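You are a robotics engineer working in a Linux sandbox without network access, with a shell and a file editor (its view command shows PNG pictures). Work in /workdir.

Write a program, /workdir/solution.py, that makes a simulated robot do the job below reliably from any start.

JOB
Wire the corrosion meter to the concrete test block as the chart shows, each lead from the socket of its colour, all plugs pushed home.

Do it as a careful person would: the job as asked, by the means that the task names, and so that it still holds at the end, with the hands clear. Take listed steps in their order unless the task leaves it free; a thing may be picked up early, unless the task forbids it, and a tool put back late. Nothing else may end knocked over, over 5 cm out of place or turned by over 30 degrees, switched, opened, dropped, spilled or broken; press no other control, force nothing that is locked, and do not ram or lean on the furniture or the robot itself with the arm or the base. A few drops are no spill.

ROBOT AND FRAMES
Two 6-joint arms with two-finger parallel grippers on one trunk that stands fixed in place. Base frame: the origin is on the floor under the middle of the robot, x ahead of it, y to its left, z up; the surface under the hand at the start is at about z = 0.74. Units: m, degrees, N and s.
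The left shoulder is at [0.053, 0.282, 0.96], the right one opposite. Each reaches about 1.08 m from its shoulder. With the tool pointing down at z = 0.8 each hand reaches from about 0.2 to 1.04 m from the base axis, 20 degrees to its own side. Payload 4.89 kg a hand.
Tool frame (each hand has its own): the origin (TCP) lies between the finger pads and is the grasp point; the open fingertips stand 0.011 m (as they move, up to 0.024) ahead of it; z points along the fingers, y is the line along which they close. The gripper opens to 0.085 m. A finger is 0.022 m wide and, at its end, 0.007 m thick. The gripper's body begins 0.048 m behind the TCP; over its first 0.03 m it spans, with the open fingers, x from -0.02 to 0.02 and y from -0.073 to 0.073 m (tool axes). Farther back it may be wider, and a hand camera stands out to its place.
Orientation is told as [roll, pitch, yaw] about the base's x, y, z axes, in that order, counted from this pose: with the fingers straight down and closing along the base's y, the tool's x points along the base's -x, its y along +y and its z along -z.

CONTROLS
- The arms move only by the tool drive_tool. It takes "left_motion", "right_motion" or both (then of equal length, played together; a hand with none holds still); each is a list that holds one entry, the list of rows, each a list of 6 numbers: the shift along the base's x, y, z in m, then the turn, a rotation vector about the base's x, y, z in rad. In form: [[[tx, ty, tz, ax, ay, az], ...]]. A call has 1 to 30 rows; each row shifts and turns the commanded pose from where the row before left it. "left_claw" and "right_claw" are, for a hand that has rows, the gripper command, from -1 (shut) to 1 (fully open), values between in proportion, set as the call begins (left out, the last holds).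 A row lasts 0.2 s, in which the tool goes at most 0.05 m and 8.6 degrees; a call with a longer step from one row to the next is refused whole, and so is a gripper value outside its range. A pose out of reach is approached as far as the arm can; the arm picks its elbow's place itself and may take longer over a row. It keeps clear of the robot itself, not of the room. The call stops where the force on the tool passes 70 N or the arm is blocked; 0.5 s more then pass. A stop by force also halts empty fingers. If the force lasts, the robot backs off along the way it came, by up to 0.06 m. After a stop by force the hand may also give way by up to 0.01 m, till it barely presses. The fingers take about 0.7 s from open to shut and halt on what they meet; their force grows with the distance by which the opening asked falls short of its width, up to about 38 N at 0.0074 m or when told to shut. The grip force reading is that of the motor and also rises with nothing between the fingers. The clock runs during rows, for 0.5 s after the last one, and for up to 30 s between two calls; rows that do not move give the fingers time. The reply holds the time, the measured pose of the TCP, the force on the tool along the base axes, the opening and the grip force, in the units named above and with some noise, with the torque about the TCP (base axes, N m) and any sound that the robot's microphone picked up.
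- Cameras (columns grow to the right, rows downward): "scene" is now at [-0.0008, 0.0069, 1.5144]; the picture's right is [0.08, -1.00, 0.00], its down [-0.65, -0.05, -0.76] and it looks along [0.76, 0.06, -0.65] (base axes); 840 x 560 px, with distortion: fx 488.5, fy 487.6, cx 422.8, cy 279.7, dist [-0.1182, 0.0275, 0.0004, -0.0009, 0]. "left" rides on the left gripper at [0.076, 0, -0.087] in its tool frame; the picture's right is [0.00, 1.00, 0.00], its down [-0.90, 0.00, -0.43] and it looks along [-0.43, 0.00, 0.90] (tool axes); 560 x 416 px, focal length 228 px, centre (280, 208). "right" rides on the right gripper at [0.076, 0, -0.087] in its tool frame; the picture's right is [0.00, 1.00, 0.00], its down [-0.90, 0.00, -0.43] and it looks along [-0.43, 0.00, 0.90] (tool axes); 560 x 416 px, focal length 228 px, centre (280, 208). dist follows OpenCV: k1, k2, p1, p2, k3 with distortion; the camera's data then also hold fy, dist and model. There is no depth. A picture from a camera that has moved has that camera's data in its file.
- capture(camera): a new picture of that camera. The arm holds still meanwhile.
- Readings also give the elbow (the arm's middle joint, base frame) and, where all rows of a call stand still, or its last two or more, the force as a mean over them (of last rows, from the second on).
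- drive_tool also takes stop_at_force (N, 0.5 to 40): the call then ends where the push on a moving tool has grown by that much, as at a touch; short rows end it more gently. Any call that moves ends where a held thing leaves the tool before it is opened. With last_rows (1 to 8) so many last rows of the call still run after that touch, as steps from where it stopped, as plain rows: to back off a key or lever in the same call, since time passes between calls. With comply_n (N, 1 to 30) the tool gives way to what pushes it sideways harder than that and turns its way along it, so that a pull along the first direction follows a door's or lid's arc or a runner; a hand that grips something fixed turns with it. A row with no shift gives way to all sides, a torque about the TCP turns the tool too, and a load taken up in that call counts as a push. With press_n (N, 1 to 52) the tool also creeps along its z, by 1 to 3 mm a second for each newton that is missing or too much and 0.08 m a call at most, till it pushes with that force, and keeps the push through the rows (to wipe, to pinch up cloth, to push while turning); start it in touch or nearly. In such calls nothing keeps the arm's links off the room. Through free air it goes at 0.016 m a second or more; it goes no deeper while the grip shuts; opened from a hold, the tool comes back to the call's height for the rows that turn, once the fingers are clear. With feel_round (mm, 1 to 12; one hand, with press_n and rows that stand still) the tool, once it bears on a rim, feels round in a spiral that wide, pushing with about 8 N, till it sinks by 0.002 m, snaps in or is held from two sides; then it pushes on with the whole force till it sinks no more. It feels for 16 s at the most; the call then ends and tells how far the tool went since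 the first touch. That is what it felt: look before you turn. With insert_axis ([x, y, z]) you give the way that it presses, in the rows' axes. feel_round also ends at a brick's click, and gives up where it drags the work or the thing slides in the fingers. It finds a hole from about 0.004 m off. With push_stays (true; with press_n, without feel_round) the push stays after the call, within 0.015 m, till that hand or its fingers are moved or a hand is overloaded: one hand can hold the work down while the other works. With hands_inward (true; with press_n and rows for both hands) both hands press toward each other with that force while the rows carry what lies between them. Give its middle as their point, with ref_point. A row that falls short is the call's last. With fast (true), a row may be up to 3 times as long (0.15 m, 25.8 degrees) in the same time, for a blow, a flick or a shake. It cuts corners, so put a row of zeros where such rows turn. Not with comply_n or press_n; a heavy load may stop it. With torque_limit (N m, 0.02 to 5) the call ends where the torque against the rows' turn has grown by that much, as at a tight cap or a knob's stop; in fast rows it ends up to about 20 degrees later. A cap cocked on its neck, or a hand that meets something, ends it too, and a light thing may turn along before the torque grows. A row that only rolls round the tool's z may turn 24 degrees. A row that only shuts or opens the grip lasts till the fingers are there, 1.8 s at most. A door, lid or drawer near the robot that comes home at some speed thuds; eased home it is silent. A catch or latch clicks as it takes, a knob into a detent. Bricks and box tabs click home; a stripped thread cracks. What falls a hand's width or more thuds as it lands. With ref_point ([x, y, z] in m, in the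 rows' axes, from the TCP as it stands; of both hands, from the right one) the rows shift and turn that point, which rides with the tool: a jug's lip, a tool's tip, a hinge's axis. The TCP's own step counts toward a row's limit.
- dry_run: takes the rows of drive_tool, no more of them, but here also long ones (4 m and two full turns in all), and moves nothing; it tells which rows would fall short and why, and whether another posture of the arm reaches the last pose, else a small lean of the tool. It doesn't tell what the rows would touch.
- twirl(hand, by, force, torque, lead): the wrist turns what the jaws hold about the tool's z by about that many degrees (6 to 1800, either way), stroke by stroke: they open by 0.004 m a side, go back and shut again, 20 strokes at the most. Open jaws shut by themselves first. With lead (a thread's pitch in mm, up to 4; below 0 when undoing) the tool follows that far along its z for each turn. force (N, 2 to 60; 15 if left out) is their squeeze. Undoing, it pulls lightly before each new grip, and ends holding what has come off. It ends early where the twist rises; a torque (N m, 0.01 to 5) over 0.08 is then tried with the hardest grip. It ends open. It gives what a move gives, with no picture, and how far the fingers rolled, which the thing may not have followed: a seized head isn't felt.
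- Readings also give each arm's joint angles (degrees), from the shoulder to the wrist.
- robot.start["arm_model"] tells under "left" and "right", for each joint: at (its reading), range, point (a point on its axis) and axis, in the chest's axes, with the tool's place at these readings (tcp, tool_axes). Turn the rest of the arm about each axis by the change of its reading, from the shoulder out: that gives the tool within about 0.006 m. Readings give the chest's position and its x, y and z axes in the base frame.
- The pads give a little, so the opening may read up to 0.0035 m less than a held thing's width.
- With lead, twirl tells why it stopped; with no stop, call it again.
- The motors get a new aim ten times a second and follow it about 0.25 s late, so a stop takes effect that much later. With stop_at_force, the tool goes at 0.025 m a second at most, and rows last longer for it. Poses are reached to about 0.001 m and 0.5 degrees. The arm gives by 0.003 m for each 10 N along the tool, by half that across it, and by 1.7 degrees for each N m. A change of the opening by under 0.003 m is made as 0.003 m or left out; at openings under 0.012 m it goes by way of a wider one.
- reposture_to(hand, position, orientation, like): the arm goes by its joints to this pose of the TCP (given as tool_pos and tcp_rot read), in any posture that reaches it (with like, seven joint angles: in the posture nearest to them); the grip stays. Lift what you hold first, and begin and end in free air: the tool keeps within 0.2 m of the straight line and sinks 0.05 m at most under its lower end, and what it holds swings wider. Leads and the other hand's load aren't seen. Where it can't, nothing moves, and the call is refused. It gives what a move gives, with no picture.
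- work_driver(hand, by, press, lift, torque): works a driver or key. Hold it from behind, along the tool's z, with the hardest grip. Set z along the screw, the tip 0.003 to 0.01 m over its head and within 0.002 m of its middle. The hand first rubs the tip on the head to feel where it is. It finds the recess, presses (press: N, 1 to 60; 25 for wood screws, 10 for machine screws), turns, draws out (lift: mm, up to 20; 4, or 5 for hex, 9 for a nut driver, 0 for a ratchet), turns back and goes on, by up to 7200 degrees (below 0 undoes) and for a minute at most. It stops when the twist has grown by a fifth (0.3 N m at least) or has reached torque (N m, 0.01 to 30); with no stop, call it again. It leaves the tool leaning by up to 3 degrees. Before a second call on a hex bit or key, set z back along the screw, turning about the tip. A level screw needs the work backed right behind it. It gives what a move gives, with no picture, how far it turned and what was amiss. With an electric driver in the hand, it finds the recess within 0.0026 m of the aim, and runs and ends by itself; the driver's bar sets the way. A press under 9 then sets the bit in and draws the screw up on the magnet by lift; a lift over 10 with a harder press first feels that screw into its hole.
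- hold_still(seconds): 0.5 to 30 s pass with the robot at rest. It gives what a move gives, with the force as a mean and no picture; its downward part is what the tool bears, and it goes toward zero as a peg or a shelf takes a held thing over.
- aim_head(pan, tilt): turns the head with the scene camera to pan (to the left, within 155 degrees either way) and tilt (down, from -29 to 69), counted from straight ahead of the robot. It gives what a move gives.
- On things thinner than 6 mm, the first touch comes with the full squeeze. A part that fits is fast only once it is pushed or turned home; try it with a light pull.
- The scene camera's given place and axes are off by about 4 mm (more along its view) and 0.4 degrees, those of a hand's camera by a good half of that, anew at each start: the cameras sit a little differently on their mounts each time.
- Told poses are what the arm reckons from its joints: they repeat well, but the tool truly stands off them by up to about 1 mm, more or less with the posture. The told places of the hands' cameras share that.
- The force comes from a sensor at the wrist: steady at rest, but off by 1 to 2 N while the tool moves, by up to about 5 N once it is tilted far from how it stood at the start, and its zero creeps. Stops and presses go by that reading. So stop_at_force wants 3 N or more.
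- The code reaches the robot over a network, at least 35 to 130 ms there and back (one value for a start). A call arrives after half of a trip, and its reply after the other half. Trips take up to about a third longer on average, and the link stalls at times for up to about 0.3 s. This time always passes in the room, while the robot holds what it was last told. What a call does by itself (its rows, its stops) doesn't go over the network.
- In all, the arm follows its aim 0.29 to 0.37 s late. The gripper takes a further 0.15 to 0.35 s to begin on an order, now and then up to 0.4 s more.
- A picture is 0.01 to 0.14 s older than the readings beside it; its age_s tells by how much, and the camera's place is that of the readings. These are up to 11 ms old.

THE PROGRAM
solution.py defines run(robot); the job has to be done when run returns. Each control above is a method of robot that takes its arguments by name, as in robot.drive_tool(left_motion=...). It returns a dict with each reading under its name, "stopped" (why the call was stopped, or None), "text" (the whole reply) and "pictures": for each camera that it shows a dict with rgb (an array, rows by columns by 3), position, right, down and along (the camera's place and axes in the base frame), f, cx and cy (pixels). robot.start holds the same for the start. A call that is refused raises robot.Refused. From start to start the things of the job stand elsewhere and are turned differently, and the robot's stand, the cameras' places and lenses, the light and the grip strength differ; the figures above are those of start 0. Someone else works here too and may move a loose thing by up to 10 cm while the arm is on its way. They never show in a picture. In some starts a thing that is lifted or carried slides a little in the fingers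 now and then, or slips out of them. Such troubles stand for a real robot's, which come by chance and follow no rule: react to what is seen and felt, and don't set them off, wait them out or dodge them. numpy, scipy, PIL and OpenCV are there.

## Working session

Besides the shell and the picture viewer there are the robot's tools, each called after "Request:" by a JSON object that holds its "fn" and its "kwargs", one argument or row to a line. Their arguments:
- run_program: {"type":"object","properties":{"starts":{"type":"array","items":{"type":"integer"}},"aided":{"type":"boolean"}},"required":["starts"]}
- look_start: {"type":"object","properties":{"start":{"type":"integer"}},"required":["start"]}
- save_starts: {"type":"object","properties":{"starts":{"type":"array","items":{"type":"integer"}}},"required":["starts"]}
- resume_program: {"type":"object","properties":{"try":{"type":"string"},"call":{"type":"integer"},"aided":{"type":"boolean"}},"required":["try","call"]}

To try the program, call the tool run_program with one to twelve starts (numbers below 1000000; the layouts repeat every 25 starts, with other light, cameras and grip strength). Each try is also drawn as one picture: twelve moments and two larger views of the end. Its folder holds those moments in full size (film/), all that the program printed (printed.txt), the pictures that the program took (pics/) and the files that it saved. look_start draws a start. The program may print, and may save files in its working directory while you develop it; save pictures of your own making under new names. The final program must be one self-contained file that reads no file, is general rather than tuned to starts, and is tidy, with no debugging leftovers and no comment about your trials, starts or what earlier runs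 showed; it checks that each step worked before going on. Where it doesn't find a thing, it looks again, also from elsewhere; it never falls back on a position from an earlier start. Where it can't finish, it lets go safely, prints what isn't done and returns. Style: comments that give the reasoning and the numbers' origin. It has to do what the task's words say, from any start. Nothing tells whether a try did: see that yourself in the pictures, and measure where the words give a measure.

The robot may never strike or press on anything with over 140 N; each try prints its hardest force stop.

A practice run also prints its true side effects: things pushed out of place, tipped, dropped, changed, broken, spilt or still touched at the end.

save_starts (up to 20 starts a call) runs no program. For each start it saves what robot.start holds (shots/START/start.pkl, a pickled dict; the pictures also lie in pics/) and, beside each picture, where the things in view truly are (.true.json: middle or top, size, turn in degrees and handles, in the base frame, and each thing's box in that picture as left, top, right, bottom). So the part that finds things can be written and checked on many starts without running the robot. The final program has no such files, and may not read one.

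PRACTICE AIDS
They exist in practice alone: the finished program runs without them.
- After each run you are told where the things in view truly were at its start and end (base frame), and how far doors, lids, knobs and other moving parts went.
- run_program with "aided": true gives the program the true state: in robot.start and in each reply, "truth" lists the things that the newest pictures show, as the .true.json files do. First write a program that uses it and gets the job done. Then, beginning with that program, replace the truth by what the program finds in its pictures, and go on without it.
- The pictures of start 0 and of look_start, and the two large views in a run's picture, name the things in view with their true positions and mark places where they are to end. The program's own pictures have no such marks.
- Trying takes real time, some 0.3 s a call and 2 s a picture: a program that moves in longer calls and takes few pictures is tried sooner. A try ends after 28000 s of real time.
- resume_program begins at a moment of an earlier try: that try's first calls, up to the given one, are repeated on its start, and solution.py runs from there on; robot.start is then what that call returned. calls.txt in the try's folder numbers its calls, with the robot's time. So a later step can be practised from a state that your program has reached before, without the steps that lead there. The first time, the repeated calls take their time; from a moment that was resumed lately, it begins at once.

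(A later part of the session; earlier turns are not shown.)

```bash
cd /workdir && cat src/c_arm.py src/d_job.py
```

```text
# ---------------------------------------------------------------- arms

STILL = [0.0] * 6


class Arm:
    """One arm with its gripper and camera. Rows are steps from the commanded pose, which aim follows."""

    def __init__(self, robot, side):
        self.robot, self.side, self.reply = robot, side, robot.start
        self.aim = self.pose
        self.mount = np.zeros(6)
        position, axes = self.pose
        self.camera = (robot.start["pictures"][side]["position"] - position) @ axes

    @property
    def pose(self):
        turn = Rotation.from_euler("xyz", self.reply[f"{self.side}_tcp_rot"], degrees=True)
        return np.array(self.reply[f"{self.side}_tool_pos"]), turn.as_matrix() @ FINGERS_DOWN

    @property
    def width(self):
        return self.reply[f"{self.side}_width"]

    @property
    def force(self):
        return np.array(self.reply[f"{self.side}_wrist_force"])

    def drive(self, rows, opening=None, **options):
        if opening is not None:
            options[f"{self.side}_claw"] = 2 * opening / OPEN - 1
        self.reply = self.robot.drive_tool(**{f"{self.side}_motion": [rows]}, **options)

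    def grip(self, opening):
        self.drive([STILL], opening)

    def move(self, position, axes=None, step=0.04, **options):
        """Go straight to a pose; False if something stopped the arm on its way."""
        start, start_axes = self.aim
        axes = start_axes if axes is None else axes
        way = np.r_[position - start, Rotation.from_matrix(axes @ start_axes.T).as_rotvec()]
        count = int(np.ceil(max(np.linalg.norm(way[:3]) / step, np.degrees(np.linalg.norm(way[3:])) / 8, 1)))
        count = min(count, 29)
        self.drive([(way / count).tolist()] * count + [STILL], **options)
        self.aim = position, axes
        if not self.reply["stopped"]:
            return True
        # After a stop the commanded pose lies on the same line, as far along as the tool got.
        if np.linalg.norm(way[:3]) > 1e-4:
            share = (self.pose[0] - start) @ way[:3] / (way[:3] @ way[:3])
            self.aim = start + share * way[:3], Rotation.from_rotvec(share * way[3:]).as_matrix() @ start_axes
        else:
            self.aim = self.pose
        return False

    def shift(self, by, **options):
        return self.move(self.aim[0] + by, **options)

    def move_exactly(self, position, axes, **options):
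        """Move, then take out what is left between the commanded and the measured pose."""
        if not self.move(position, axes, **options):
            return False
        reached, reached_axes = self.pose
        turn = Rotation.from_matrix(axes @ reached_axes.T).magnitude()
        if np.linalg.norm(reached - position) < 0.0005 and np.degrees(turn) < 0.4:
            return True
        self.aim = self.pose
        return self.move(position, axes)

    def look(self):
        picture = self.robot.capture(camera=self.side)["pictures"][self.side]
        # The camera's told place and the tool's differ by up to 1 mm with the posture. Reckoned
        # from the tool, whatever is seen lies in the same frame as the hand that is to reach it.
        position, axes = self.pose
        return View({**picture, "position": position + axes @ self.camera}, self.mount)


# ---------------------------------------------------------------- the job

TILT = 13               # of the tool over a level plug: keeps the gripper's body clear of the panels
SIDE_OPENING = 0.024
END_OPENING = 0.044
TRAVEL = BENCH + 0.17   # TCP height at which the whole hand clears both devices

# Points on the outside of the hand, in tool axes: fingertips, knuckles, body, wrist and camera.
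HAND = np.vstack([box_corners((-x, -y, z), (x, y, z)) + (shift, 0, 0) for x, y, z, shift in (
    (0.011, 0.020, FINGERTIP, 0), (0.02, 0.048, -0.025, 0), (0.02, 0.073, -0.048, 0),
    (0.04, 0.06, -0.085, 0), (0.025, 0.025, -0.075, 0.08))])


class Unfinished(Exception):
    """The job can't go on."""


@dataclass
class Hold:
    """How a plug sits in the fingers: its centre in tool axes, and the tool's tilt that makes it level."""
    centre: np.ndarray
    tilt: float

    @property
    def axes(self):
        return tool_axes(0, self.tilt).T

    @property
    def tip(self):
        return self.centre + PIN_TIP * self.axes[:, 0]


def side_grip(plug, gap=0.0045):
    """Tool pose that takes a plug by its sides, with the fingers' lowest corners gap above the bench."""
    axes = tool_axes(plug.yaw, TILT)
    tips = plug.centre - 0.003 * heading(plug.yaw)
    tips[2] = BENCH + gap + FINGER_WIDTH / 2 * np.sin(np.radians(TILT))
    return tips - FINGERTIP * axes[:, 2], axes


def end_grip(plug, yaw):
    """Tool pose, facing along yaw, that pinches the body end to end, above its pin and its cord."""
    axes = tool_axes(yaw, 30)
    return plug.centre + axes @ (0.003, 0, -0.0273), axes


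class Station:
    """A device, the arm that serves it, and the colour that each of its sockets is to get."""

    def __init__(self, name, arm, outward, tints):
        self.name, self.arm, self.outward, self.tints = name, arm, outward, tints
        self.row = None
        self.colours = COLOURS
        self.wired = set()

    def socket(self, colour):
        return self.row.disc(self.colours.index(colour))

    def find(self):
        """Find the row of sockets, and calibrate the camera on it."""
        for x, y in ((0.71, 0.0), (0.66, 0.08), (0.76, -0.08)):
            self.arm.move(np.array([x, y + 0.2 * self.outward - 0.07, BENCH + 0.26]), tool_axes(0, 12), opening=OPEN)
            row, contrast = find_row(self.arm.look(), self.tints, SOCKET_HEIGHT, SOCKET_PITCH, DISC_RADIUS, (0.6, 1.05))
            if contrast < 0.33:
                continue
            views = []
            for offset, yaw, tilt in (((-0.08, -0.05, 0.09), 35, 40), ((-0.08, 0, 0.07), 0, 50), ((-0.08, 0.05, 0.09), -35, 40),
                                      ((-0.055, 0.05, 0.04), 0, TILT), ((-0.055, -0.05, 0.04), 0, TILT)):
                self.arm.move(row.centre + frame(row.yaw) @ offset, tool_axes(row.yaw + yaw, tilt))
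                views.append(self.arm.look())
            row, mount, misfit = calibrate(views, self.tints, row)
            print(self.name, row.centre.round(4), round(row.yaw, 2), (mount * 1e3).round(1), round(misfit, 2))  #DEV
            self.arm.shift((-0.03, 0, 0.1))
            if misfit < 0.6:
                self.row, self.arm.mount = row, mount
                return
        raise Unfinished(f"the {self.name}'s sockets weren't found")

    def rest(self, offset=(0, 0, 0)):
        """Open the hand high over its side of the bench, from where the camera sees the loose plugs."""
        position, axes = self.arm.aim
        if position[2] < TRAVEL:
            self.arm.move(np.r_[position[:2], TRAVEL], axes)
        above = np.array([-0.094, 0.09 * self.outward, 0.19]) + offset
        self.arm.move(self.row.centre + frame(self.row.yaw) @ above, tool_axes(self.row.yaw, 0), opening=OPEN)


class Job:
    def __init__(self, robot):
        self.meter = Station("meter", Arm(robot, "left"), 1, COLOURS)
        self.block = Station("block", Arm(robot, "right"), -1, ("grey",) * 4)
        self.stations = self.meter, self.block
        self.failures = {}

    # ---- looking

    def read_chart(self):
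        arm, row = self.meter.arm, self.meter.row
        arm.move(row.centre + (-0.06, -0.1, 0.2), tool_axes(0, 40))
        for offset in ((0, -0.1, 0.27), (0.02, -0.06, 0.25), (-0.02, -0.14, 0.29)):
            arm.move(row.centre + offset)
            self.block.colours = read_chart(arm.look(), row.centre[0])
            if self.block.colours:
                return
        raise Unfinished("the chart couldn't be read")

    def lead_maps(self, arm, holding=False):
        view = arm.look()
        position, axes = arm.pose
        hidden = np.zeros(view.rgb.shape[:2], bool)
        hidden[340:] = True
        for side in (1, -1):
            inner, outer = side * (arm.width / 2 - 0.0005), side * (arm.width / 2 + 0.012)
            hidden |= view.shows_box(position, axes, (-0.012, inner, -0.06), (0.012, outer, FINGERTIP + 0.001))
            hidden |= view.shows_box(position, axes, (-0.02, outer, -0.07), (0.02, side * 0.09, 0.002))
        for station in self.stations:
            turn = frame(station.row.yaw)
            hidden |= view.shows_box(station.row.centre, turn, *CASE)
            for colour in station.wired:
                hidden |= view.shows_box(station.socket(colour), turn, (-0.043, -0.008, -0.008), (0, 0.008, 0.008))
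        row = self.meter.row
        bench = view.shows_box(row.centre, frame(row.yaw), (0.004 - BENCH_FRONT, -0.8, -SOCKET_HEIGHT - 0.001), (0.1, 0.5, -SOCKET_HEIGHT))
        bench &= ~hidden
        if holding:
            bench[200:, 250:310] = False
        return LeadMaps(view, np.zeros_like(bench) if holding else ~bench, bench)

    def open_ends(self, colour):
        return [station for station in self.stations if colour not in station.wired]

    def survey(self, offset=(0, 0, 0)):
        """The loose plugs, each with the station that it is to go to."""
        sightings = []
        self.maps = []
        for station in self.stations:
            station.rest(offset)
            maps = self.lead_maps(station.arm)
            self.maps.append(maps)
            reach = np.sort([-0.25 * station.outward, 0.42 * station.outward])
            low, high = station.row.centre[:2] + (-BENCH_FRONT, reach[0]), station.row.centre[:2] + (0.09, reach[1])
            sightings += [plug for colour in COLOURS if self.open_ends(colour) for plug in maps.lying_plugs(colour, low, high)]
        middle = (self.meter.row.centre[1] + self.block.row.centre[1]) / 2
        tasks = []
        for colour in COLOURS:
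            ends = self.open_ends(colour)
            plugs = [plug for plug in distinct(sightings) if plug.colour == colour and plug.score > 0.55][:len(ends)]
            plugs.sort(key=lambda plug: -plug.centre[1])
            if len(plugs) < len(ends):
                ends = [station for station in ends if plugs and (plugs[0].centre[1] - middle) * station.outward > 0]
            tasks += zip(plugs, ends)
        return tasks

    # ---- planning

    def hand_clears(self, position, axes, margin=0.008):
        points = position + HAND @ axes.T
        for station in self.stations:
            local = station.row.local(points)
            if ((local > CASE[0] - margin) & (local < CASE[1] + margin)).all(1).any():
                return False
        return True

    def clutter(self, plug, along, across):
        """The share of a patch of bench round a plug that other leads take up."""
        patch = plug.centre + level_grid((-along, -across), (along, across), 0, 0.002) @ frame(plug.yaw).T
        shares = [(sample(maps.others(plug.colour), maps.view.pixels(patch)) > 0.5).mean() for maps in self.maps]
        return max(shares)

    def urgency(self, plug, station, plugs):
        """Lower goes first."""
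        if not self.hand_clears(*side_grip(plug)):
            rank = -2.0
        else:
            # Wired cords hang between the devices and sweep the front edge, so plugs there can't wait.
            x, y, _ = station.row.local(plug.centre)
            rank = y * station.outward + min(0.0, 3 * (x + BENCH_FRONT - 0.06))
        crowded = any(np.all(np.abs((other.centre - plug.centre) @ frame(plug.yaw))[:2] < (0.035, 0.027))
                      for other in plugs if other is not plug)
        return rank + 0.5 * crowded + 5 * plug.covered + 0.7 * self.failures.get((station.name, plug.colour), 0)

    def free_place(self, plug, plugs):
        """A place near by, clear of other leads, where the plug can be taken by its sides."""
        best, best_cost = None, np.inf
        inward = heading(self.meter.row.yaw)
        for back in np.arange(0.02, 0.15, 0.01):
            for along in (-0.04, -0.02, 0, 0.02):
                place = Plug(plug.colour, plug.centre - back * inward + along * heading(plug.yaw), plug.yaw)
                if self.meter.row.local(place.centre)[0] < 0.05 - BENCH_FRONT or not self.hand_clears(*side_grip(place), 0.025):
                    continue
                near = min([np.linalg.norm(other.centre - place.centre) for other in plugs if other is not plug] + [0.055])
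                cost = back + abs(along) + self.clutter(place, 0.03, 0.014) + 10 * (0.055 - near)
                if cost < best_cost:
                    best, best_cost = place, cost
        return best

    # ---- handling

    def approach(self, arm, plug, grip, opening):
        """Hover before the plug till a near look agrees with the hand's place; gives the plug as last seen."""
        for attempt in range(4):
            position, axes = grip(plug)
            hover = position + 0.04 * UP
            if not self.hand_clears(position, axes, 0.003):
                return None
            if attempt == 0 or np.linalg.norm(hover - arm.aim[0]) > 0.02:
                if arm.aim[0][2] < TRAVEL - 0.01:
                    arm.move(np.r_[arm.aim[0][:2], TRAVEL])
                arm.move(np.r_[hover[:2], TRAVEL], axes, opening=opening)
            if not arm.move(hover, axes):
                return None
            maps = self.lead_maps(arm)
            seen = maps.lying_plugs(plug.colour, plug.centre[:2] - 0.12, plug.centre[:2] + 0.12)
            if not seen:
                return None
            now = min(seen, key=lambda other: np.linalg.norm(other.centre - plug.centre) - 0.1 * other.score)
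            print(f"   hover {now.centre[:2].round(4)} {now.yaw:.0f} s{now.score:.2f} c{now.covered:.2f}")  #DEV
            agrees = np.linalg.norm(now.centre - plug.centre) < 0.01 and abs(wrap(now.yaw - plug.yaw)) < 15
            plug = now
            if agrees:
                return plug
        return None

    def close_on(self, arm, position, axes, opening, width):
        """Lower the open fingers round something that wide and shut them; backs off if that fails."""
        hover = arm.aim
        arm.move(position + 0.018 * UP, axes)
        arm.move(position, axes, step=0.005, stop_at_force=6)
        short = arm.pose[0][2] - position[2]
        if short < 0.003:
            arm.grip(0)
            print(f"   short {short:.4f} width {arm.width}")  #DEV
            if abs(arm.width - width) < 0.0018:
                return True
            arm.grip(opening)
        else:  #DEV
            print(f"   short {short:.4f}")  #DEV
        arm.move(*hover)
        return False

    def move_away(self, arm, plug, plugs):
        """Carry a plug that lies too near a panel for the side grip to a free place."""
        facing = plug.yaw - 90 * np.sign(wrap(plug.yaw - self.meter.row.yaw))

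        def grip(plug):
            return end_grip(plug, facing + wrap(2 * (plug.yaw + 90 - facing)) / 2)

        place = self.free_place(plug, plugs)
        seen = place and self.approach(arm, plug, grip, END_OPENING)
        if not seen or not self.close_on(arm, *grip(seen), END_OPENING, BODY_LENGTH):
            return False
        arm.shift(0.02 * UP, step=0.01)
        arm.shift(place.centre - seen.centre, step=0.02)
        arm.shift(-0.019 * UP, step=0.005, stop_at_force=4)
        arm.grip(END_OPENING)
        return True

    def see_hold(self, arm, colour, hold):
        """Where the plug now sits in the fingers, or None if it isn't seen there."""
        maps = self.lead_maps(arm, holding=True)
        position, axes = arm.pose

        def moved(state):
            return Hold(hold.centre + hold.axes @ state[:3], hold.tilt - state[3])

        spread = np.array([0.003, 0.001, 0.001, 3])
        state, score, _ = maps.fit(colour, lambda s: (position + axes @ moved(s).centre, axes @ moved(s).axes),
                                   np.zeros(4), spread, lambda s: 1.5 * s / spread)
        print(f"   hold {(state * (1e3, 1e3, 1e3, 1)).round(1)} s{score:.2f}")  #DEV
        return moved(state) if score > 0.3 else None

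    def wire(self, station, plug):
        arm, row = station.arm, station.row
        plug = self.approach(arm, plug, side_grip, SIDE_OPENING)
        if not plug or not self.close_on(arm, *side_grip(plug), SIDE_OPENING, BODY_WIDTH):
            return False
        position, axes = arm.pose
        hold = Hold((plug.centre - position) @ axes * (1, 0, 1), TILT)
        arm.look()  #DEV
        arm.shift(0.08 * UP, step=0.025)
        arm.look()  #DEV
        inward, socket = heading(row.yaw), station.socket(plug.colour)
        axes = tool_axes(row.yaw, hold.tilt)
        touch = socket - axes @ hold.tip
        too_near = row.local(arm.aim[0])[0] + 0.075
        if too_near > 0:
            arm.shift(-too_near * inward, step=0.025)
        arm.move(touch - 0.03 * inward + 0.04 * UP, axes, step=0.025)
        arm.move(touch - 0.03 * inward, axes, step=0.02)
        if arm.width < BODY_WIDTH - 0.003:
            return False
        seen = self.see_hold(arm, plug.colour, hold)
        if seen:
            if abs(seen.tilt - hold.tilt) > 5 or np.linalg.norm(seen.tip - hold.tip) > 0.004:
                print("   SLIPPED")  #DEV
                hold = seen
            hold.centre[1] = seen.centre[1]
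        axes = tool_axes(row.yaw, hold.tilt)
        touch = socket - axes @ hold.tip
        arm.move_exactly(touch - 0.006 * inward, axes, step=0.02)
        arm.look()  #DEV
        entered = arm.move(touch + 0.007 * inward, step=0.002, stop_at_force=6)
        print(f"   probe {entered} {((arm.pose[0] - touch) * 1e3).round(1)} {arm.force}")  #DEV
        snapped = False
        if not entered:
            arm.look()  #DEV
            arm.drive([STILL] * 3, press_n=10, feel_round=5, insert_axis=inward.tolist())
            arm.aim = arm.pose
            snapped = "snap" in arm.reply["text"]
            print(f"   feel {snapped} {((arm.pose[0] - touch) * 1e3).round(1)} {arm.force} {arm.reply[arm.side + '_tcp_rot']}")  #DEV
        for limit in (15, 22, 28, 34, 40):
            arm.shift((0.03 - (arm.aim[0] - touch) @ inward) * inward, step=0.002, stop_at_force=limit)
            print(f"   push {limit} {'snap' in arm.reply['text']} {((arm.pose[0] - touch) * 1e3).round(1)} {arm.force}")  #DEV
            if snapped:
                break
            snapped = "snap" in arm.reply["text"]
        arm.look()  #DEV
        arm.grip(SIDE_OPENING)
        arm.shift(0.04 * UP, step=0.02)
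        arm.look()  #DEV
        if snapped or (arm.pose[0] - touch) @ inward > 0.008:
            station.wired.add(plug.colour)
        return snapped

    def do(self):
        for station in (self.block, self.meter):
            station.find()
            station.rest()
        self.read_chart()
        for _ in range(18):
            if not any(self.open_ends(colour) for colour in COLOURS):
                return
            tasks = self.survey()
            if not tasks:
                raise Unfinished("no plug in sight")
            plugs = [plug for plug, _ in tasks]
            plug, station = min(tasks, key=lambda task: self.urgency(*task, plugs))
            clear = self.hand_clears(*side_grip(plug))
            print(f"{'wire' if clear else 'move'} {plug.colour} {station.name} {plug.centre[:2].round(3)} {plug.yaw:.0f} s{plug.score:.2f} c{plug.covered:.2f} of {len(tasks)}")  #DEV
            worked = self.wire(station, plug) if clear else self.move_away(station.arm, plug, plugs)
            if not worked:
                key = station.name, plug.colour
                self.failures[key] = self.failures.get(key, 0) + 1
            station.rest()


def run(robot):
    robot = Logged(robot)  #DEV
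    job = Job(robot)
    try:
        job.do()
    except Unfinished as reason:
        print("Not done:", reason)
    robot.finish(job)  #DEV
```

```bash
cd /workdir && cat src/z_dev.py lib.py mont.py t10.py base.py; ls; ls runs
```

```text
VERBOSE = False
import pickle, builtins, traceback
_log = open("log.txt", "w")
def print(*a):
    builtins.print(*a, file=_log, flush=True)
class Logged:
    def __init__(s, robot):
        s.r = robot; s.start = robot.start; s.Refused = robot.Refused; s.last = robot.start; s.n = 0; s.calls = 0
        s.f = open("detail.txt", "w")
    def __getattr__(s, name):
        def call(**k):
            r = getattr(s.r, name)(**k); s.calls += 1
            if name == "capture":
                pic = dict(r["pictures"][k["camera"]]); pic["read"] = {a: b for a, b in s.last.items() if a not in ("pictures", "truth", "arm_model")}
                pic["truth"] = r.get("truth"); pic["side"] = k["camera"]
                pic["tag"] = [f.name for f in traceback.extract_stack()[:-1] if f.name not in ("look", "lead_maps")][-1]
                rgb = pic.pop("rgb"); pic["png"] = cv2.imencode(".png", rgb)[1]
                pickle.dump(pic, open(f"shot{s.n:03d}_{k['camera']}_{pic['tag']}.pkl", "wb"))
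                builtins.print(s.calls, "shot", s.n, pic["tag"], file=s.f, flush=True)
                _log.write(f"[{s.n}]"); s.n += 1
            else:
                s.last = r
                h = "left" if "left_motion" in k or k.get("hand") == "left" else "right"
                extra = [l for l in r["text"].split("\n") if not l.startswith(("t:", "left_", "right_", "chest", "head "))]
                builtins.print(s.calls, h[0], r["t"], {a: b for a, b in k.items() if "motion" not in a}, r[h + "_tool_pos"], r[h + "_tcp_rot"], r[h + "_wrist_force"], r[h + "_width"], r[h + "_gripper_force"], extra, file=s.f, flush=True)
                if (r["stopped"] and "as much as was asked" not in r["stopped"]) and "it sank" not in r["stopped"] or any("heard" in l and "snap" not in l for l in extra):
                    print("   !!", s.calls, [e for e in extra if "joints allow" not in e])
            return r
        return call
    def finish(s, job):
        pickle.dump({st.name: (st.row.centre, st.row.yaw, st.arm.mount, st.colours, st.wired, st.arm.camera) for st in job.stations if st.row}, open("state.pkl", "wb"))
        print("END t", s.last["t"], "calls", s.calls, [sorted(st.wired) for st in job.stations])
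        builtins.print("END t", s.last["t"], [len(st.wired) for st in job.stations])
VERBOSE=False
import pickle,glob,sys,time
exec(open('/workdir/src/a_core.py').read()); exec(open('/workdir/src/b_see.py').read())
from base import trueplug
from mont import mont
np.set_printoptions(precision=4,suppress=True,linewidth=170)
def ld(f): return pickle.load(open(f,'rb'))
def ld(f):
    p=pickle.load(open(f,'rb'))
    if 'png' in p: p['rgb']=cv2.imdecode(p['png'],1)
    return p
exec(open('/workdir/src/c_arm.py').read()); exec(open('/workdir/src/d_job.py').read())
def posep(p):
    h=p['side']; return np.array(p['read'][h+'_tool_pos']),Rotation.from_euler('xyz',p['read'][h+'_tcp_rot'],degrees=True).as_matrix()@FINGERS_DOWN
def trueheld(p):
    t,R=posep(p); near=t+R[:,2]*0.024
    P=[x for x in p['truth'] if x['name']=='banana plug']
    x=min(P,key=lambda x:np.linalg.norm(np.array(x['centre'])-near)); c=np.array(x['centre'])
    ends=[np.array(e) for x2 in p['truth'] if x2['name']=='meter lead' for e in x2['corners']]
    e=min(ends,key=lambda e:abs(np.linalg.norm(e-c)-0.028))
    return c,e,x
class FakeArm:
    def __init__(s,p,mount): s.p=p; s.mount=mount; s.pose=posep(p); s.width=p['read'][p['side']+'_width']
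    def look(s): return View({**s.p,'position':s.pose[0]+s.pose[1]@s.mount[1]},s.mount[0])
def fakejob(d):
    st=pickle.load(open(d+'/state.pkl','rb')); j=Job.__new__(Job)
    j.meter=Station('meter',None,1,COLOURS); j.block=Station('block',None,-1,None); j.stations=j.meter,j.block
    for s in j.stations: s.row=Row(*st[s.name][:2]); s.colours=st[s.name][3]
    j.mounts={'left':(st['meter'][2],st['meter'][5]),'right':(st['block'][2],st['block'][5])}
    return j
def heldcolours(d):
    import re
    out={};col=None
    for l in open(d+'/log.txt'):
        m=re.search(r'(wire|move|\w+) (green|blue|white|red) (meter|block)',l)
        for n in re.findall(r'\[(\d+)\](?=\[|\s|\w)',l): out[int(n)]=col
        if m: col=m.group(2)
    return out
def outline(im,v,c,A,o,k,parts=None):
    for part in parts or (BODY,RELIEF,PIN):
        h=cv2.convexHull(((v.pixels(c+part@A.T)-o+.5)*k).astype(np.int32)); cv2.polylines(im,[h],True,(255,0,255),1)
import sys,cv2,numpy as np,pickle,os
def rd(f):
    if f.endswith('.pkl'):
        p=pickle.load(open(f,'rb')); return (p['rgb'] if 'rgb' in p else cv2.imdecode(p['png'],1))[:,:,::-1].copy()
    return cv2.imread(f)
def mont(ims,out,cols=3,sc=1.0,names=None):
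    ims=[cv2.resize(i,None,fx=sc,fy=sc,interpolation=cv2.INTER_CUBIC if sc>1 else cv2.INTER_AREA) for i in ims]
    H=max(i.shape[0] for i in ims);W=max(i.shape[1] for i in ims)
    rows=(len(ims)+cols-1)//cols
    o=np.zeros((rows*H,cols*W,3),np.uint8)
    for k,i in enumerate(ims):
        if names: cv2.putText(i,names[k],(3,14),0,0.5,(0,255,255),1)
        o[k//cols*H:k//cols*H+i.shape[0],k%cols*W:k%cols*W+i.shape[1]]=i
    cv2.imwrite(out,o)
if __name__=='__main__':
    fs=sys.argv[4:]
    mont([rd(f) for f in fs],sys.argv[1],int(sys.argv[2]),float(sys.argv[3]),[os.path.basename(f)[:-4] for f in fs])
import re,glob,sys,numpy as np
for d in sorted(glob.glob(sys.argv[1])):
    t=open(d+'/log.txt').read(); out=[]
    for blk in t.split('wire ')[1:]:
        pr=re.search(r'probe (\w+) \[(.*?)\]',blk)
        if not pr: continue
        P=re.findall(r'push (\d+) (\w+) \[(.*?)\]',blk); sn=[p[0] for p in P if p[1]=='True']
        z=[float(x) for x in P[-1][2].split()]; p0=[float(x) for x in pr.group(2).split()]
        out.append('%s%s %2s %4.1f %4.1f>%4.1f'%(blk.split()[1][0],pr.group(1)[0],sn[0] if sn else '--',z[0],p0[2],z[2]))
    print(d[-7:],'|'.join(out))
import numpy as np, cv2, pickle
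from scipy.spatial.transform import Rotation as Rot
R0=np.diag([-1.,1.,-1.])
def rot(yaw=0,tilt=0,roll=0):
    return (Rot.from_euler('z',yaw,degrees=True)*Rot.from_euler('y',-tilt,degrees=True)*Rot.from_euler('x',roll,degrees=True)).as_matrix()@R0
Z=[0]*6
class Bot:
    def __init__(s,robot):
        s.r=robot; s.last=robot.start; s.n=0; s.aim={h:s.pose(h) for h in('left','right')}
    def pose(s,h):
        return np.array(s.last[h+'_tool_pos'],float), Rot.from_euler('xyz',s.last[h+'_tcp_rot'],degrees=True).as_matrix()@R0
    def call(s,name,**k):
        s.last=getattr(s.r,name)(**k)
        if s.last['stopped']: print('STOP',name,s.last['stopped'])
        extra=[l for l in s.last['text'].split('\n') if not l.startswith(('t:','left_','right_','chest','head','left joints','right joints'))]
        if extra and not s.last['stopped']: print('EXTRA',extra)
        return s.last
    def rows(s,h,rs,claw=None,**k):
        a={h+'_motion':[[list(map(float,r)) for r in rs]]}
        if claw is not None: a[h+'_claw']=claw
        s.call('drive_tool',**a,**k)
        p,R=s.aim[h]
        for r in rs: p=p+np.array(r[:3]); R=Rot.from_rotvec(r[3:]).as_matrix()@R
        s.aim[h]=s.pose(h) if s.last['stopped'] or 'press_n' in k else (p,R)
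    def move(s,h,p,R=None,step=0.04,claw=None,settle=0,**k):
        p0,Ra=s.aim[h]
        if R is None: R=Ra
        d=np.array(p)-p0; rv=Rot.from_matrix(R@Ra.T).as_rotvec()
        n=int(max(1,np.ceil(np.linalg.norm(d)/step),np.ceil(np.degrees(np.linalg.norm(rv))/8)))
        rows=[list(map(float,np.r_[d/n,rv/n]))]*n+[[0.]*6]*settle
        while rows:
            s.rows(h,rows[:30],claw,**k); rows=rows[30:]
            if s.last['stopped']: break
        return s.last
    def shot(s,c,tag=''):
        r=s.r.capture(camera=c)
        pic=dict(r['pictures'][c]); pic['read']={k:v for k,v in s.last.items() if k not in('pictures',)}; pic['truth']=r.get('truth')
        pickle.dump(pic,open(f'shot{s.n:03d}_{c}_{tag}.pkl','wb')); s.n+=1
        return pic
    def show(s,h,tag=''):
        l=s.last
        print(tag,'t',l['t'],l[h+'_tool_pos'],l[h+'_tcp_rot'],'F',l[h+'_wrist_force'],'T',l[h+'_torque'],'w',l[h+'_width'],l[h+'_gripper_force'])
def claw(w): return 2*w/0.085-1
def trueplug(truth,near):
    c=min((np.array(t['centre']) for t in truth if t['name']=='banana plug'),key=lambda c:np.linalg.norm(c[:2]-near[:2]))
    ends=[np.array(e) for t in truth if t['name']=='meter lead' for e in t['corners']]
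    e=min(ends,key=lambda e:abs(np.linalg.norm(e-c)-0.028))
    d=c-e; return c,np.degrees(np.arctan2(d[1],d[0]))
def dirv(yaw): return np.array([np.cos(np.radians(yaw)),np.sin(np.radians(yaw)),0])
base.py
build.sh
geo.py
info.py
lib.py
mont.py
montage.py
p1.py
p2.py
pics
runs
shots
solution.py
src
start0
t10.py
t2.py
t3.py
t4.py
t5.py
t6.py
t7.py
t8.py
t9.py
top.py
v
003_start0
004_start0
005_start0
006_start11
007_start13
007_start14
007_start16
007_start18
007_start2
007_start22
007_start35
007_start37
007_start4
007_start44
007_start46
007_start8
008_start0
008_start1
008_start5
009_start10
009_start11
009_start12
009_start13
009_start14
009_start2
009_start3
009_start4
009_start6
009_start7
009_start8
009_start9
```

```bash
cd /workdir && for s in 2 3 11 14; do echo "== $s"; cat runs/009_start$s/log.txt | cut -c1-170 | grep -v "push\|hold" | head -70; done; python3 t10.py 'runs/009*'
```

```text
== 2
[0][1][2][3][4][5]block [ 0.8696 -0.1854  0.7899] -0.07 [ 3.1 -1.  -0.7 -2.8 -4.8 -1.9] 0.08
[6][7][8][9][10][11]meter [0.8689 0.1357 0.7895] -0.04 [ 2.6 -1.9  0.5 -1.8 -2.2 -1.4] 0.09
[12]chart 0.71 Row(centre=array([ 1.1209285, -0.006    ,  0.898    ]), yaw=-8, pitch=0.084) [np.float64(2.14), np.float64(1.66)]
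[13][14]move green block [ 0.86  -0.212] -74 s0.94 c0.00 of 8
[15][16]move blue meter [0.804 0.252] 103 s1.00 c0.00 of 8
[17]   hover [0.8043 0.2526] 107 s0.93 c0.02
   short 0.0006 width 0.0324
[18][19]move blue meter [0.765 0.22 ] 134 s1.00 c0.00 of 8
[20]   hover [0.7648 0.2203] 136 s1.00 c0.00
   short 0.0010 width 0.032
[21][22]move blue block [ 0.842 -0.323] -84 s1.00 c0.00 of 8
[23]   hover [ 0.8422 -0.3223] -84 s1.00 c0.00
   short 0.0002 width 0.032
[24][25]move red block [ 0.806 -0.311] -82 s0.99 c0.00 of 8
[26]   hover [ 0.8064 -0.3101] -81 s1.00 c0.00
   short -0.0002 width 0.032
[27][28]move green block [ 0.86  -0.213] -73 s0.95 c0.00 of 8
[29][30]move green block [ 0.86  -0.213] -73 s0.95 c0.00 of 8
[31][32]wire white block [ 0.675 -0.175] -93 s1.00 c0.00 of 8
[33]   hover [ 0.6741 -0.1771] -92 s0.98 c0.00
   short -0.0001 width 0.0129
[37]   probe True [6.6 0.4 0.2] [-4.7 -0.5  1.4]
[38][39][40][41]wire blue meter [0.709 0.207] 138 s1.00 c0.00 of 7
[42]   hover [0.7085 0.207 ] 138 s0.99 c0.00
   short -0.0005 width 0.0129
[46]   probe False [ 6.1 -0.2  0.5] [-0.3 -0.5  0. ]
[47]   feel False [12.8 -0.6  1.4] [-1.4  0.1  0.6] [0.7, -11.8, 0.2]
[48][49][50][51]move green block [ 0.859 -0.213] -73 s0.94 c0.00 of 6
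[52][53]wire red meter [0.734 0.26 ] 105 s0.99 c0.00 of 6
[54]   hover [0.7335 0.2602] 105 s0.97 c0.00
   short -0.0008 width 0.0129
[58]   probe False [ 6.  -0.5  0.5] [-1.1  0.3  0.3]
[59]   feel False [12.6 -1.   1.3] [-1.2  0.1  0.7] [1.1, -11.8, 0.0]
[60][61][62][63]wire blue block [ 0.749 -0.32 ] -92 s1.00 c0.00 of 5
[64]   hover [ 0.748  -0.3198] -92 s1.00 c0.00
   short 0.0007 width 0.0131
[68]   probe True [ 6.5  0.4 -0.5] [-4.  -1.  -1.8]
[69][70][71][72]wire red block [ 0.713 -0.305] -103 s1.00 c0.00 of 4
[73]   hover [ 0.7115 -0.3044] -103 s1.00 c0.00
   short -0.0002 width 0.0131
[77]   probe True [6.5 0.4 0. ] [-5.7 -1.5 -0.8]
[78][79][80][81]wire green meter [0.78  0.354] 95 s0.97 c0.00 of 3
[82]   hover [0.7803 0.3549] 95 s0.96 c0.00
   short -0.0006 width 0.0129
[86]   probe True [ 5.8  0.2 -0.4] [-4.8  0.3 -1.4]
[87][88][89][90]wire white meter [0.694 0.372] 90 s0.97 c0.00 of 2
[91]   hover [0.6943 0.3711] 90 s0.97 c0.00
   short 0.0006 width 0.0129
[95]   probe True [ 6.3 -0.4  0.1] [-3.6 -0.7  0.6]
[96][97][98][99]move green block [ 0.859 -0.208] -78 s0.98 c0.00 of 1
[100][101]move green block [ 0.859 -0.208] -78 s0.98 c0.00 of 1
[102][103]move green block [ 0.859 -0.208] -78 s0.98 c0.00 of 1
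END t 490.8 calls 338 [['blue', 'green', 'red', 'white'], ['blue', 'red', 'white']]
== 3
[0][1][2][3][4][5]block [ 0.8197 -0.2335  0.7901] 0.21 [ 0.4  0.7 -0.6  2.7  1.6 -0.8] 0.1
[6][7][8][9][10][11]meter [0.8197 0.0849 0.7896] 0.18 [-2.2  0.7  0.1 -1.4 -3.5 -0.3] 0.1
[12]chart 0.73 Row(centre=array([ 1.07171428, -0.04      ,  0.898     ]), yaw=4, pitch=0.084) [np.float64(2.0), np.float64(1.55)]
[13][14]move blue meter [0.811 0.332] 85 s0.99 c0.00 of 8
[15]   hover [0.8106 0.3324] 87 s1.00 c0.00
   short 0.0007 width 0.0319
[16][17]move blue block [ 0.784 -0.239] -86 s0.99 c0.00 of 8
[18]   hover [ 0.7861 -0.2405] -84 s0.99 c0.00
   short 0.0007 width 0.0319
[19][20]move red meter [0.781 0.176] 87 s1.00 c0.00 of 8
[21]   hover [0.7799 0.1762] 89 s1.00 c0.00
   short 0.0004 width 0.0319
[22][23]move red block [ 0.803 -0.393] -86 s1.00 c0.00 of 8
[24]   hover [ 0.8025 -0.3928] -86 s0.99 c0.00
   short 0.0003 width 0.0319
[25][26]wire green block [ 0.603 -0.259] -97 s0.99 c0.00 of 8
[27]   hover [ 0.6041 -0.2598] -96 s0.97 c0.00
   short -0.0001 width 0.0127
[31]   probe False [ 5.5  0.1 -0.3] [ 0.6  0.8 -0.5]
[32]   feel False [12.7 -0.1  1.1] [-0.5  0.7 -0.3] [0.2, -11.5, 0.0]
[33][34][35][36]wire blue block [ 0.714 -0.237] -95 s1.00 c0.00 of 7
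[37]   hover [ 0.7139 -0.2394] -96 s0.98 c0.00
   short -0.0011 width 0.0132
[41]   probe True [ 6.3  0.1 -0.9] [-2.6  0.2 -1.8]
[42][43][44][45]move blue meter [0.752 0.212] 76 s0.99 c0.00 of 6
[46]   hover [0.752  0.2127] 76 s0.99 c0.00
   short 0.0011 width 0.0319
[47][48]wire red meter [0.71  0.107] 79 s0.98 c0.00 of 6
[49]   hover [0.7104 0.1071] 80 s0.87 c0.01
   short 0.0010 width 0.0127
[53]   probe False [ 3.6 -0.3  0.6] [ 0.4 -0.9  0.5]
[54]   feel False [13.6 -0.2  1.6] [-2.  -1.3 -0.1] [0.2, -10.9, 0.0]
[55][56][57][58]move blue meter [0.814 0.102] 101 s0.56 c0.00 of 5
[59][60]move blue meter [0.814 0.102] 101 s0.56 c0.00 of 5
[61][62]move blue meter [0.814 0.102] 101 s0.56 c0.00 of 5
[63][64]move blue meter [0.814 0.102] 101 s0.56 c0.00 of 5
[65][66]wire white meter [0.63  0.189] 100 s0.99 c0.00 of 5
[67]   hover [0.6312 0.1894] 100 s0.96 c0.00
   short -0.0019 width 0.0127
[71]   probe True [ 6.1 -0.2 -0.3] [-4.9 -0.2 -0.8]
[72][73][74][75]wire white block [ 0.661 -0.374] -88 s0.99 c0.00 of 3
[76]   hover [ 0.6619 -0.3747] -88 s1.00 c0.00
   short 0.0014 width 0.0127
[80]   probe True [6.5 0.  0.4] [-2.1  0.2  0.8]
[81][82][83][84]wire green meter [0.663 0.242] 84 s0.94 c0.00 of 3
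[85]   hover [0.6643 0.2425] 84 s0.92 c0.00
   short 0.0002 width 0.0127
[89]   probe False [ 5.9 -0.4 -0.2] [-1.1 -0.1 -0.2]
[90]   feel False [12.9 -0.9  0.9] [-1.4  0.   0.3] [0.6, -11.1, 0.3]
[91][92][93][94]wire red block [ 0.717 -0.418] -125 s1.00 c0.00 of 1
[95]   hover [ 0.7166 -0.4194] -126 s0.99 c0.00
   short -0.0017 width 0.0132
[99]   probe True [ 6.6 -0.   0.2] [-3.3  1.  -0.3]
[100][101][102][103]Not done: no plug in sight
END t 505.9 calls 344 [['green', 'red', 'white'], ['blue', 'green', 'red', 'white']]
== 11
[0][1][2][3][4][5]block [ 0.8204 -0.2343  0.7905] 0.24 [ 0.6  3.1 -3.2  1.1  1.3  2.3] 0.12
[6][7][8][9][10][11]meter [0.8209 0.0857 0.7904] 0.15 [ 0.2 -1.9  3.7  2.9  1.3  2.4] 0.08
[12]chart 0.84 Row(centre=array([ 1.05293906, -0.062     ,  0.898     ]), yaw=2, pitch=0.084) [np.float64(2.43), np.float64(1.94)]
[13][14]move blue block [ 0.802 -0.218] -84 s1.00 c0.00 of 8
[15]   hover [ 0.8017 -0.2188] -86 s0.95 c0.00
   short 0.0007 width 0.0319
[16][17]move red meter [0.81 0.15] 70 s0.97 c0.00 of 8
[18][19]move red meter [0.81 0.15] 70 s0.97 c0.00 of 8
[20][21]move red meter [0.81 0.15] 70 s0.97 c0.00 of 8
[22][23]wire blue block [ 0.722 -0.218] -95 s1.00 c0.00 of 8
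[24]   hover [ 0.7211 -0.2196] -95 s1.00 c0.00
   short -0.0004 width 0.0132
[28]   probe False [ 5.9 -0.1 -0.2] [0.2 0.  1.2]
[29]   feel False [12.6  0.1  0.9] [-1.2  0.7  0.2] [-0.4, -10.7, 0.2]
[30][31][32][33]move blue meter [0.764 0.209] 83 s1.00 c0.00 of 7
[34]   hover [0.7644 0.2101] 84 s1.00 c0.00
   short 0.0008 width 0.0319
[35][36]wire white block [ 0.632 -0.28 ] -94 s1.00 c0.00 of 7
[37]   hover [ 0.6323 -0.2812] -93 s0.99 c0.00
   short -0.0016 width 0.0129
[41]   probe True [ 6.5  0.1 -0.9] [-3.1  0.  -0.7]
[42][43][44][45]move red meter [0.804 0.14 ] 63 s1.00 c0.00 of 6
[46][47]wire green meter [0.727 0.204] 70 s0.99 c0.00 of 6
[48]   hover [0.7271 0.2051] 71 s0.99 c0.00
   short 0.0005 width 0.0129
[52]   probe True [ 6.8 -0.1  0.2] [-4.  -1.2  0.6]
[53][54][55][56]wire blue meter [0.645 0.205] 95 s1.00 c0.00 of 5
[57]   hover [0.6453 0.2071] 95 s1.00 c0.00
   short -0.0007 width 0.0132
[61]   probe True [ 6.1 -0.  -0.1] [-5.  -0.1  1.5]
[62][63][64][65]wire green block [ 0.68  -0.355] -90 s0.98 c0.00 of 4
[66]   hover [ 0.6794 -0.3551] -90 s0.96 c0.00
   short -0.0008 width 0.0129
[70]   probe True [ 5.6 -0.4 -1.3] [-4.2  0.9 -0.6]
[71][72][73][74]wire red block [ 0.746 -0.422] -91 s1.00 c0.00 of 3
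[75]   hover [ 0.7447 -0.4225] -92 s1.00 c0.00
   short -0.0021 width 0.0129
[79]   probe True [ 6.7 -0.1 -0.7] [-3.1  0.5 -0.2]
[80][81][82][83]wire white meter [0.668 0.287] 85 s1.00 c0.00 of 2
[84]   hover [0.668  0.2883] 86 s0.98 c0.00
   short -0.0003 width 0.0132
[88]   probe True [ 7.4  0.4 -1.4] [-2.9 -0.5 -1. ]
[89][90][91][92]move red meter [0.798 0.13 ] 67 s1.00 c0.00 of 1
[93]   hover [0.7981 0.1307] 66 s0.98 c0.01
   short 0.0300
[94][95]move red meter [0.798 0.13 ] 68 s1.00 c0.00 of 1
[96]   hover [0.7984 0.1309] 67 s0.99 c0.00
   short 0.0388
[97][98]move red meter [0.799 0.13 ] 68 s1.00 c0.00 of 1
[99]   hover [0.7979 0.1306] 66 s0.99 c0.00
   short 0.0168
[100][101]move red meter [0.798 0.13 ] 67 s1.00 c0.00 of 1
[102]   hover [0.7979 0.1308] 66 s0.99 c0.00
   short 0.0177
[103][104]move red meter [0.798 0.13 ] 67 s1.00 c0.00 of 1
[105]   hover [0.798  0.1306] 66 s0.99 c0.00
   short 0.0173
END t 478.9 calls 348 [['blue', 'green', 'white'], ['blue', 'green', 'red', 'white']]
== 14
[0][1][2][3][4][5]block [ 0.8694 -0.1843  0.7901] 0.03 [ 0.3  1.7 -0.3  5.3 -2.5  0.3] 0.11
[6][7][8][9][10][11]meter [0.8692 0.1358 0.7899] 0.09 [ 2.4 -0.3 -2.5  2.   1.  -2.6] 0.07
[12]chart 0.8 Row(centre=array([1.08522853, 0.06      , 0.898     ]), yaw=-2, pitch=0.084) [np.float64(2.73), np.float64(2.15)]
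[13][14]move blue meter [0.801 0.291] 89 s1.00 c0.00 of 8
[15]   hover [0.8006 0.2906] 90 s1.00 c0.00
   short 0.0004 width 0.0319
[16][17]move blue block [ 0.816 -0.28 ] -90 s0.98 c0.00 of 8
[18]   hover [ 0.8181 -0.2805] -92 s0.96 c0.05
   short -0.0000 width 0.0319
[19][20]move red block [ 0.81  -0.368] -85 s1.00 c0.00 of 8
[21]   hover [ 0.8107 -0.3679] -85 s0.99 c0.00
   short 0.0001 width 0.0319
[22][23]wire white block [ 0.662 -0.204] -89 s1.00 c0.00 of 8
[24]   hover [ 0.6636 -0.2058] -88 s1.00 c0.00
   short 0.0004 width 0.0128
[28]   probe True [ 6.2 -0.  -0.1] [-3.5  0.4  0.3]
[29][30][31][32]wire green block [ 0.699 -0.227] -95 s0.97 c0.00 of 7
[33]   hover [ 0.6995 -0.2278] -94 s0.96 c0.00
   short 0.0002 width 0.0128
[37]   probe True [ 6.7  0.3 -0.3] [-4.  -0.7 -2.6]
[38][39][40][41]wire blue block [ 0.769 -0.28 ] -98 s1.00 c0.00 of 6
[42]   hover [ 0.7686 -0.2807] -98 s0.99 c0.00
   short -0.0003 width 0.0128
[46]   probe True [6.6 0.4 0.4] [-2.6 -0.4  0.1]
[47][48][49][50]wire blue meter [0.776 0.258] 90 s1.00 c0.00 of 5
[51]   hover [0.7759 0.2601] 89 s1.00 c0.00
   short 0.0009 width 0.0128
[55]   probe False [ 2.2  0.3 -0.2] [ 0.  -0.3  0.9]
[56]   feel False [ 8.4 -1.1  2.4] [-2.4  0.2  0.6] [0.9, -12.0, 0.4]
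[57][58][59][60]wire red meter [0.785 0.178] 73 s1.00 c0.00 of 4
[61]   hover [0.7858 0.1781] 74 s0.84 c0.17
   short -0.0011 width 0.0132
[65]   probe False [ 6.7 -0.2 -1.1] [-0.8 -1.   0.1]
[66]   feel False [13.4 -0.5 -0.4] [-2.1  0.   0.5] [0.4, -11.7, 0.4]
[67][68][69][70]wire white meter [0.648 0.356] 92 s0.98 c0.00 of 3
[71]   hover [0.6493 0.3573] 91 s0.97 c0.00
   short 0.0004 width 0.0128
[75]   probe True [ 6.  -0.4  0. ] [-3.2  0.6  1.6]
[76][77][78][79]wire green meter [0.742 0.297] 84 s0.98 c0.00 of 2
[80]   hover [0.7421 0.2985] 84 s0.98 c0.00
   short -0.0007 width 0.0128
[84]   probe True [ 6.1 -0.6 -0.3] [-4.7  1.6  1.2]
[85][86][87][88]wire red block [ 0.771 -0.381] -79 s1.00 c0.00 of 1
[89]   hover [ 0.7712 -0.3821] -80 s0.99 c0.00
   short -0.0010 width 0.0128
[93]   probe True [ 7.2  0.3 -0.5] [-3.3  1.  -2.6]
[94][95]END t 451.2 calls 316 [['blue', 'green', 'red', 'white'], ['blue', 'green', 'red', 'white']]
start10 mF 34 19.9  1.2> 2.0|bT 34 20.0 -0.5>-0.5|bF 28 21.4 -0.2>-0.2|mT 15 16.2  0.6> 0.9|mT 15 15.8  1.5> 1.5|bT 15 19.9 -1.2>-1.1|bT 22 21.1 -0.8>-0.5|mF 22 17.4  0.6> 1.7
start11 bF 34 20.4 -0.2> 0.4|bT 22 19.8 -0.9>-0.4|mT 15 18.3  0.2> 0.3|mT 28 19.4 -0.1>-0.1|bT 22 18.4 -1.3>-0.6|bT 15 19.1 -0.7>-0.4|mT 15 18.2 -1.4>-0.9
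start12 bF 22 20.5 -0.1>-4.0|bT 15 18.7 -0.6>-0.4|mT 15 17.2 -0.1>-0.3|mT 15 17.0  0.4> 0.2|mT 22 18.2  0.2> 0.2|bT 15 19.1 -0.4>-0.3|mF 34 20.1  0.2> 0.7|bT 15 19.0 -0.6>-0.3
start13 bF 28 18.5  0.7> 0.9|mT 15 19.1  0.1>-0.0|mT 15 19.1  0.3> 0.2|bT 15 17.9  0.3> 0.8|mT 15 18.3  0.4> 0.5|bT 15 17.4  0.6> 0.7|mT 15 17.9 -0.2> 0.1|bT 15 17.5  0.7> 0.4
start14 bT 22 19.5 -0.1> 0.4|bT 15 18.9 -0.3>-0.2|bT 28 20.3  0.4>-0.1|mF -- 11.6 -0.2> 1.3|mF 22 19.4 -1.1>-0.0|mT 28 20.2  0.0> 0.1|mT 22 19.0 -0.3> 0.2|bT 15 19.3 -0.5>-0.2
_start2 bT 22 19.9  0.2> 0.7|mF 34 19.2  0.5> 1.0|mF 28 18.8  0.5> 0.9|bT 15 19.4 -0.5>-0.1|bT 28 19.9  0.0> 0.5|mT 15 17.8 -0.4> 0.1|mT 15 18.5  0.1> 0.1
_start3 bF 34 19.9 -0.3> 0.8|bT 15 18.6 -0.9> 0.0|mF 28 19.4  0.6> 0.6|mT 15 18.8 -0.3> 0.5|bT 15 19.3  0.4>-0.0|mF 28 19.7 -0.2> 1.3|bT 15 18.5  0.2> 0.2
_start4 mF 28 20.6  0.7> 1.6|bF 15 17.7 -0.5> 1.5|mT 15 17.7  0.1> 0.7|bF 28 19.2 -0.0> 0.2|mF 22 18.3  0.7> 1.5|mT 15 17.2  0.0> 0.1|bT 15 18.0 -0.2> 0.1|bF 15 18.0 -0.0> 1.7
_start6 mF 34 19.9  0.3> 0.9|mT 22 19.1  0.0> 0.1|bT 15 18.9 -0.1>-0.3|bT 15 18.1 -0.3>-0.3|mF 40 22.5  0.7>-1.0|mF 34 17.5  0.0>-0.3|bF 28 20.3  1.1>-2.2|bT 22 18.6 -0.6>-0.4
_start7 bF 34 18.9  0.2> 0.6|bF 22 17.9 -0.2> 0.5|mT 15 19.3  0.0> 0.0|bT 15 17.8 -0.1>-0.2|bT 15 18.3 -0.1> 0.0|mT 15 18.5  0.1>-0.1|mF 34 20.1 -0.1> 0.5|mT 15 18.4  0.2>-0.1
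_start8 bF 28 19.0 -0.2> 2.6|bF 22 17.7  0.6> 2.6|mF 28 20.1 -0.6> 0.3|mT 22 18.7 -1.2>-0.5|bF 28 19.0  0.4> 2.6|mF 22 18.4 -0.4> 1.0|bF 34 20.0 -0.5> 2.6|mT 15 18.4  0.5> 0.3
_start9 bT 15 18.3  0.2> 0.1|bT 22 19.0 -1.2>-0.0|mT 15 16.9  0.3> 0.2|bF 22 18.9 -0.5> 0.3|bT 22 18.5 -0.3> 0.2|mF 34 20.0  0.0> 0.7|mT 22 18.3 -0.6>-0.2|mF 22 18.6 -0.7> 1.0
```

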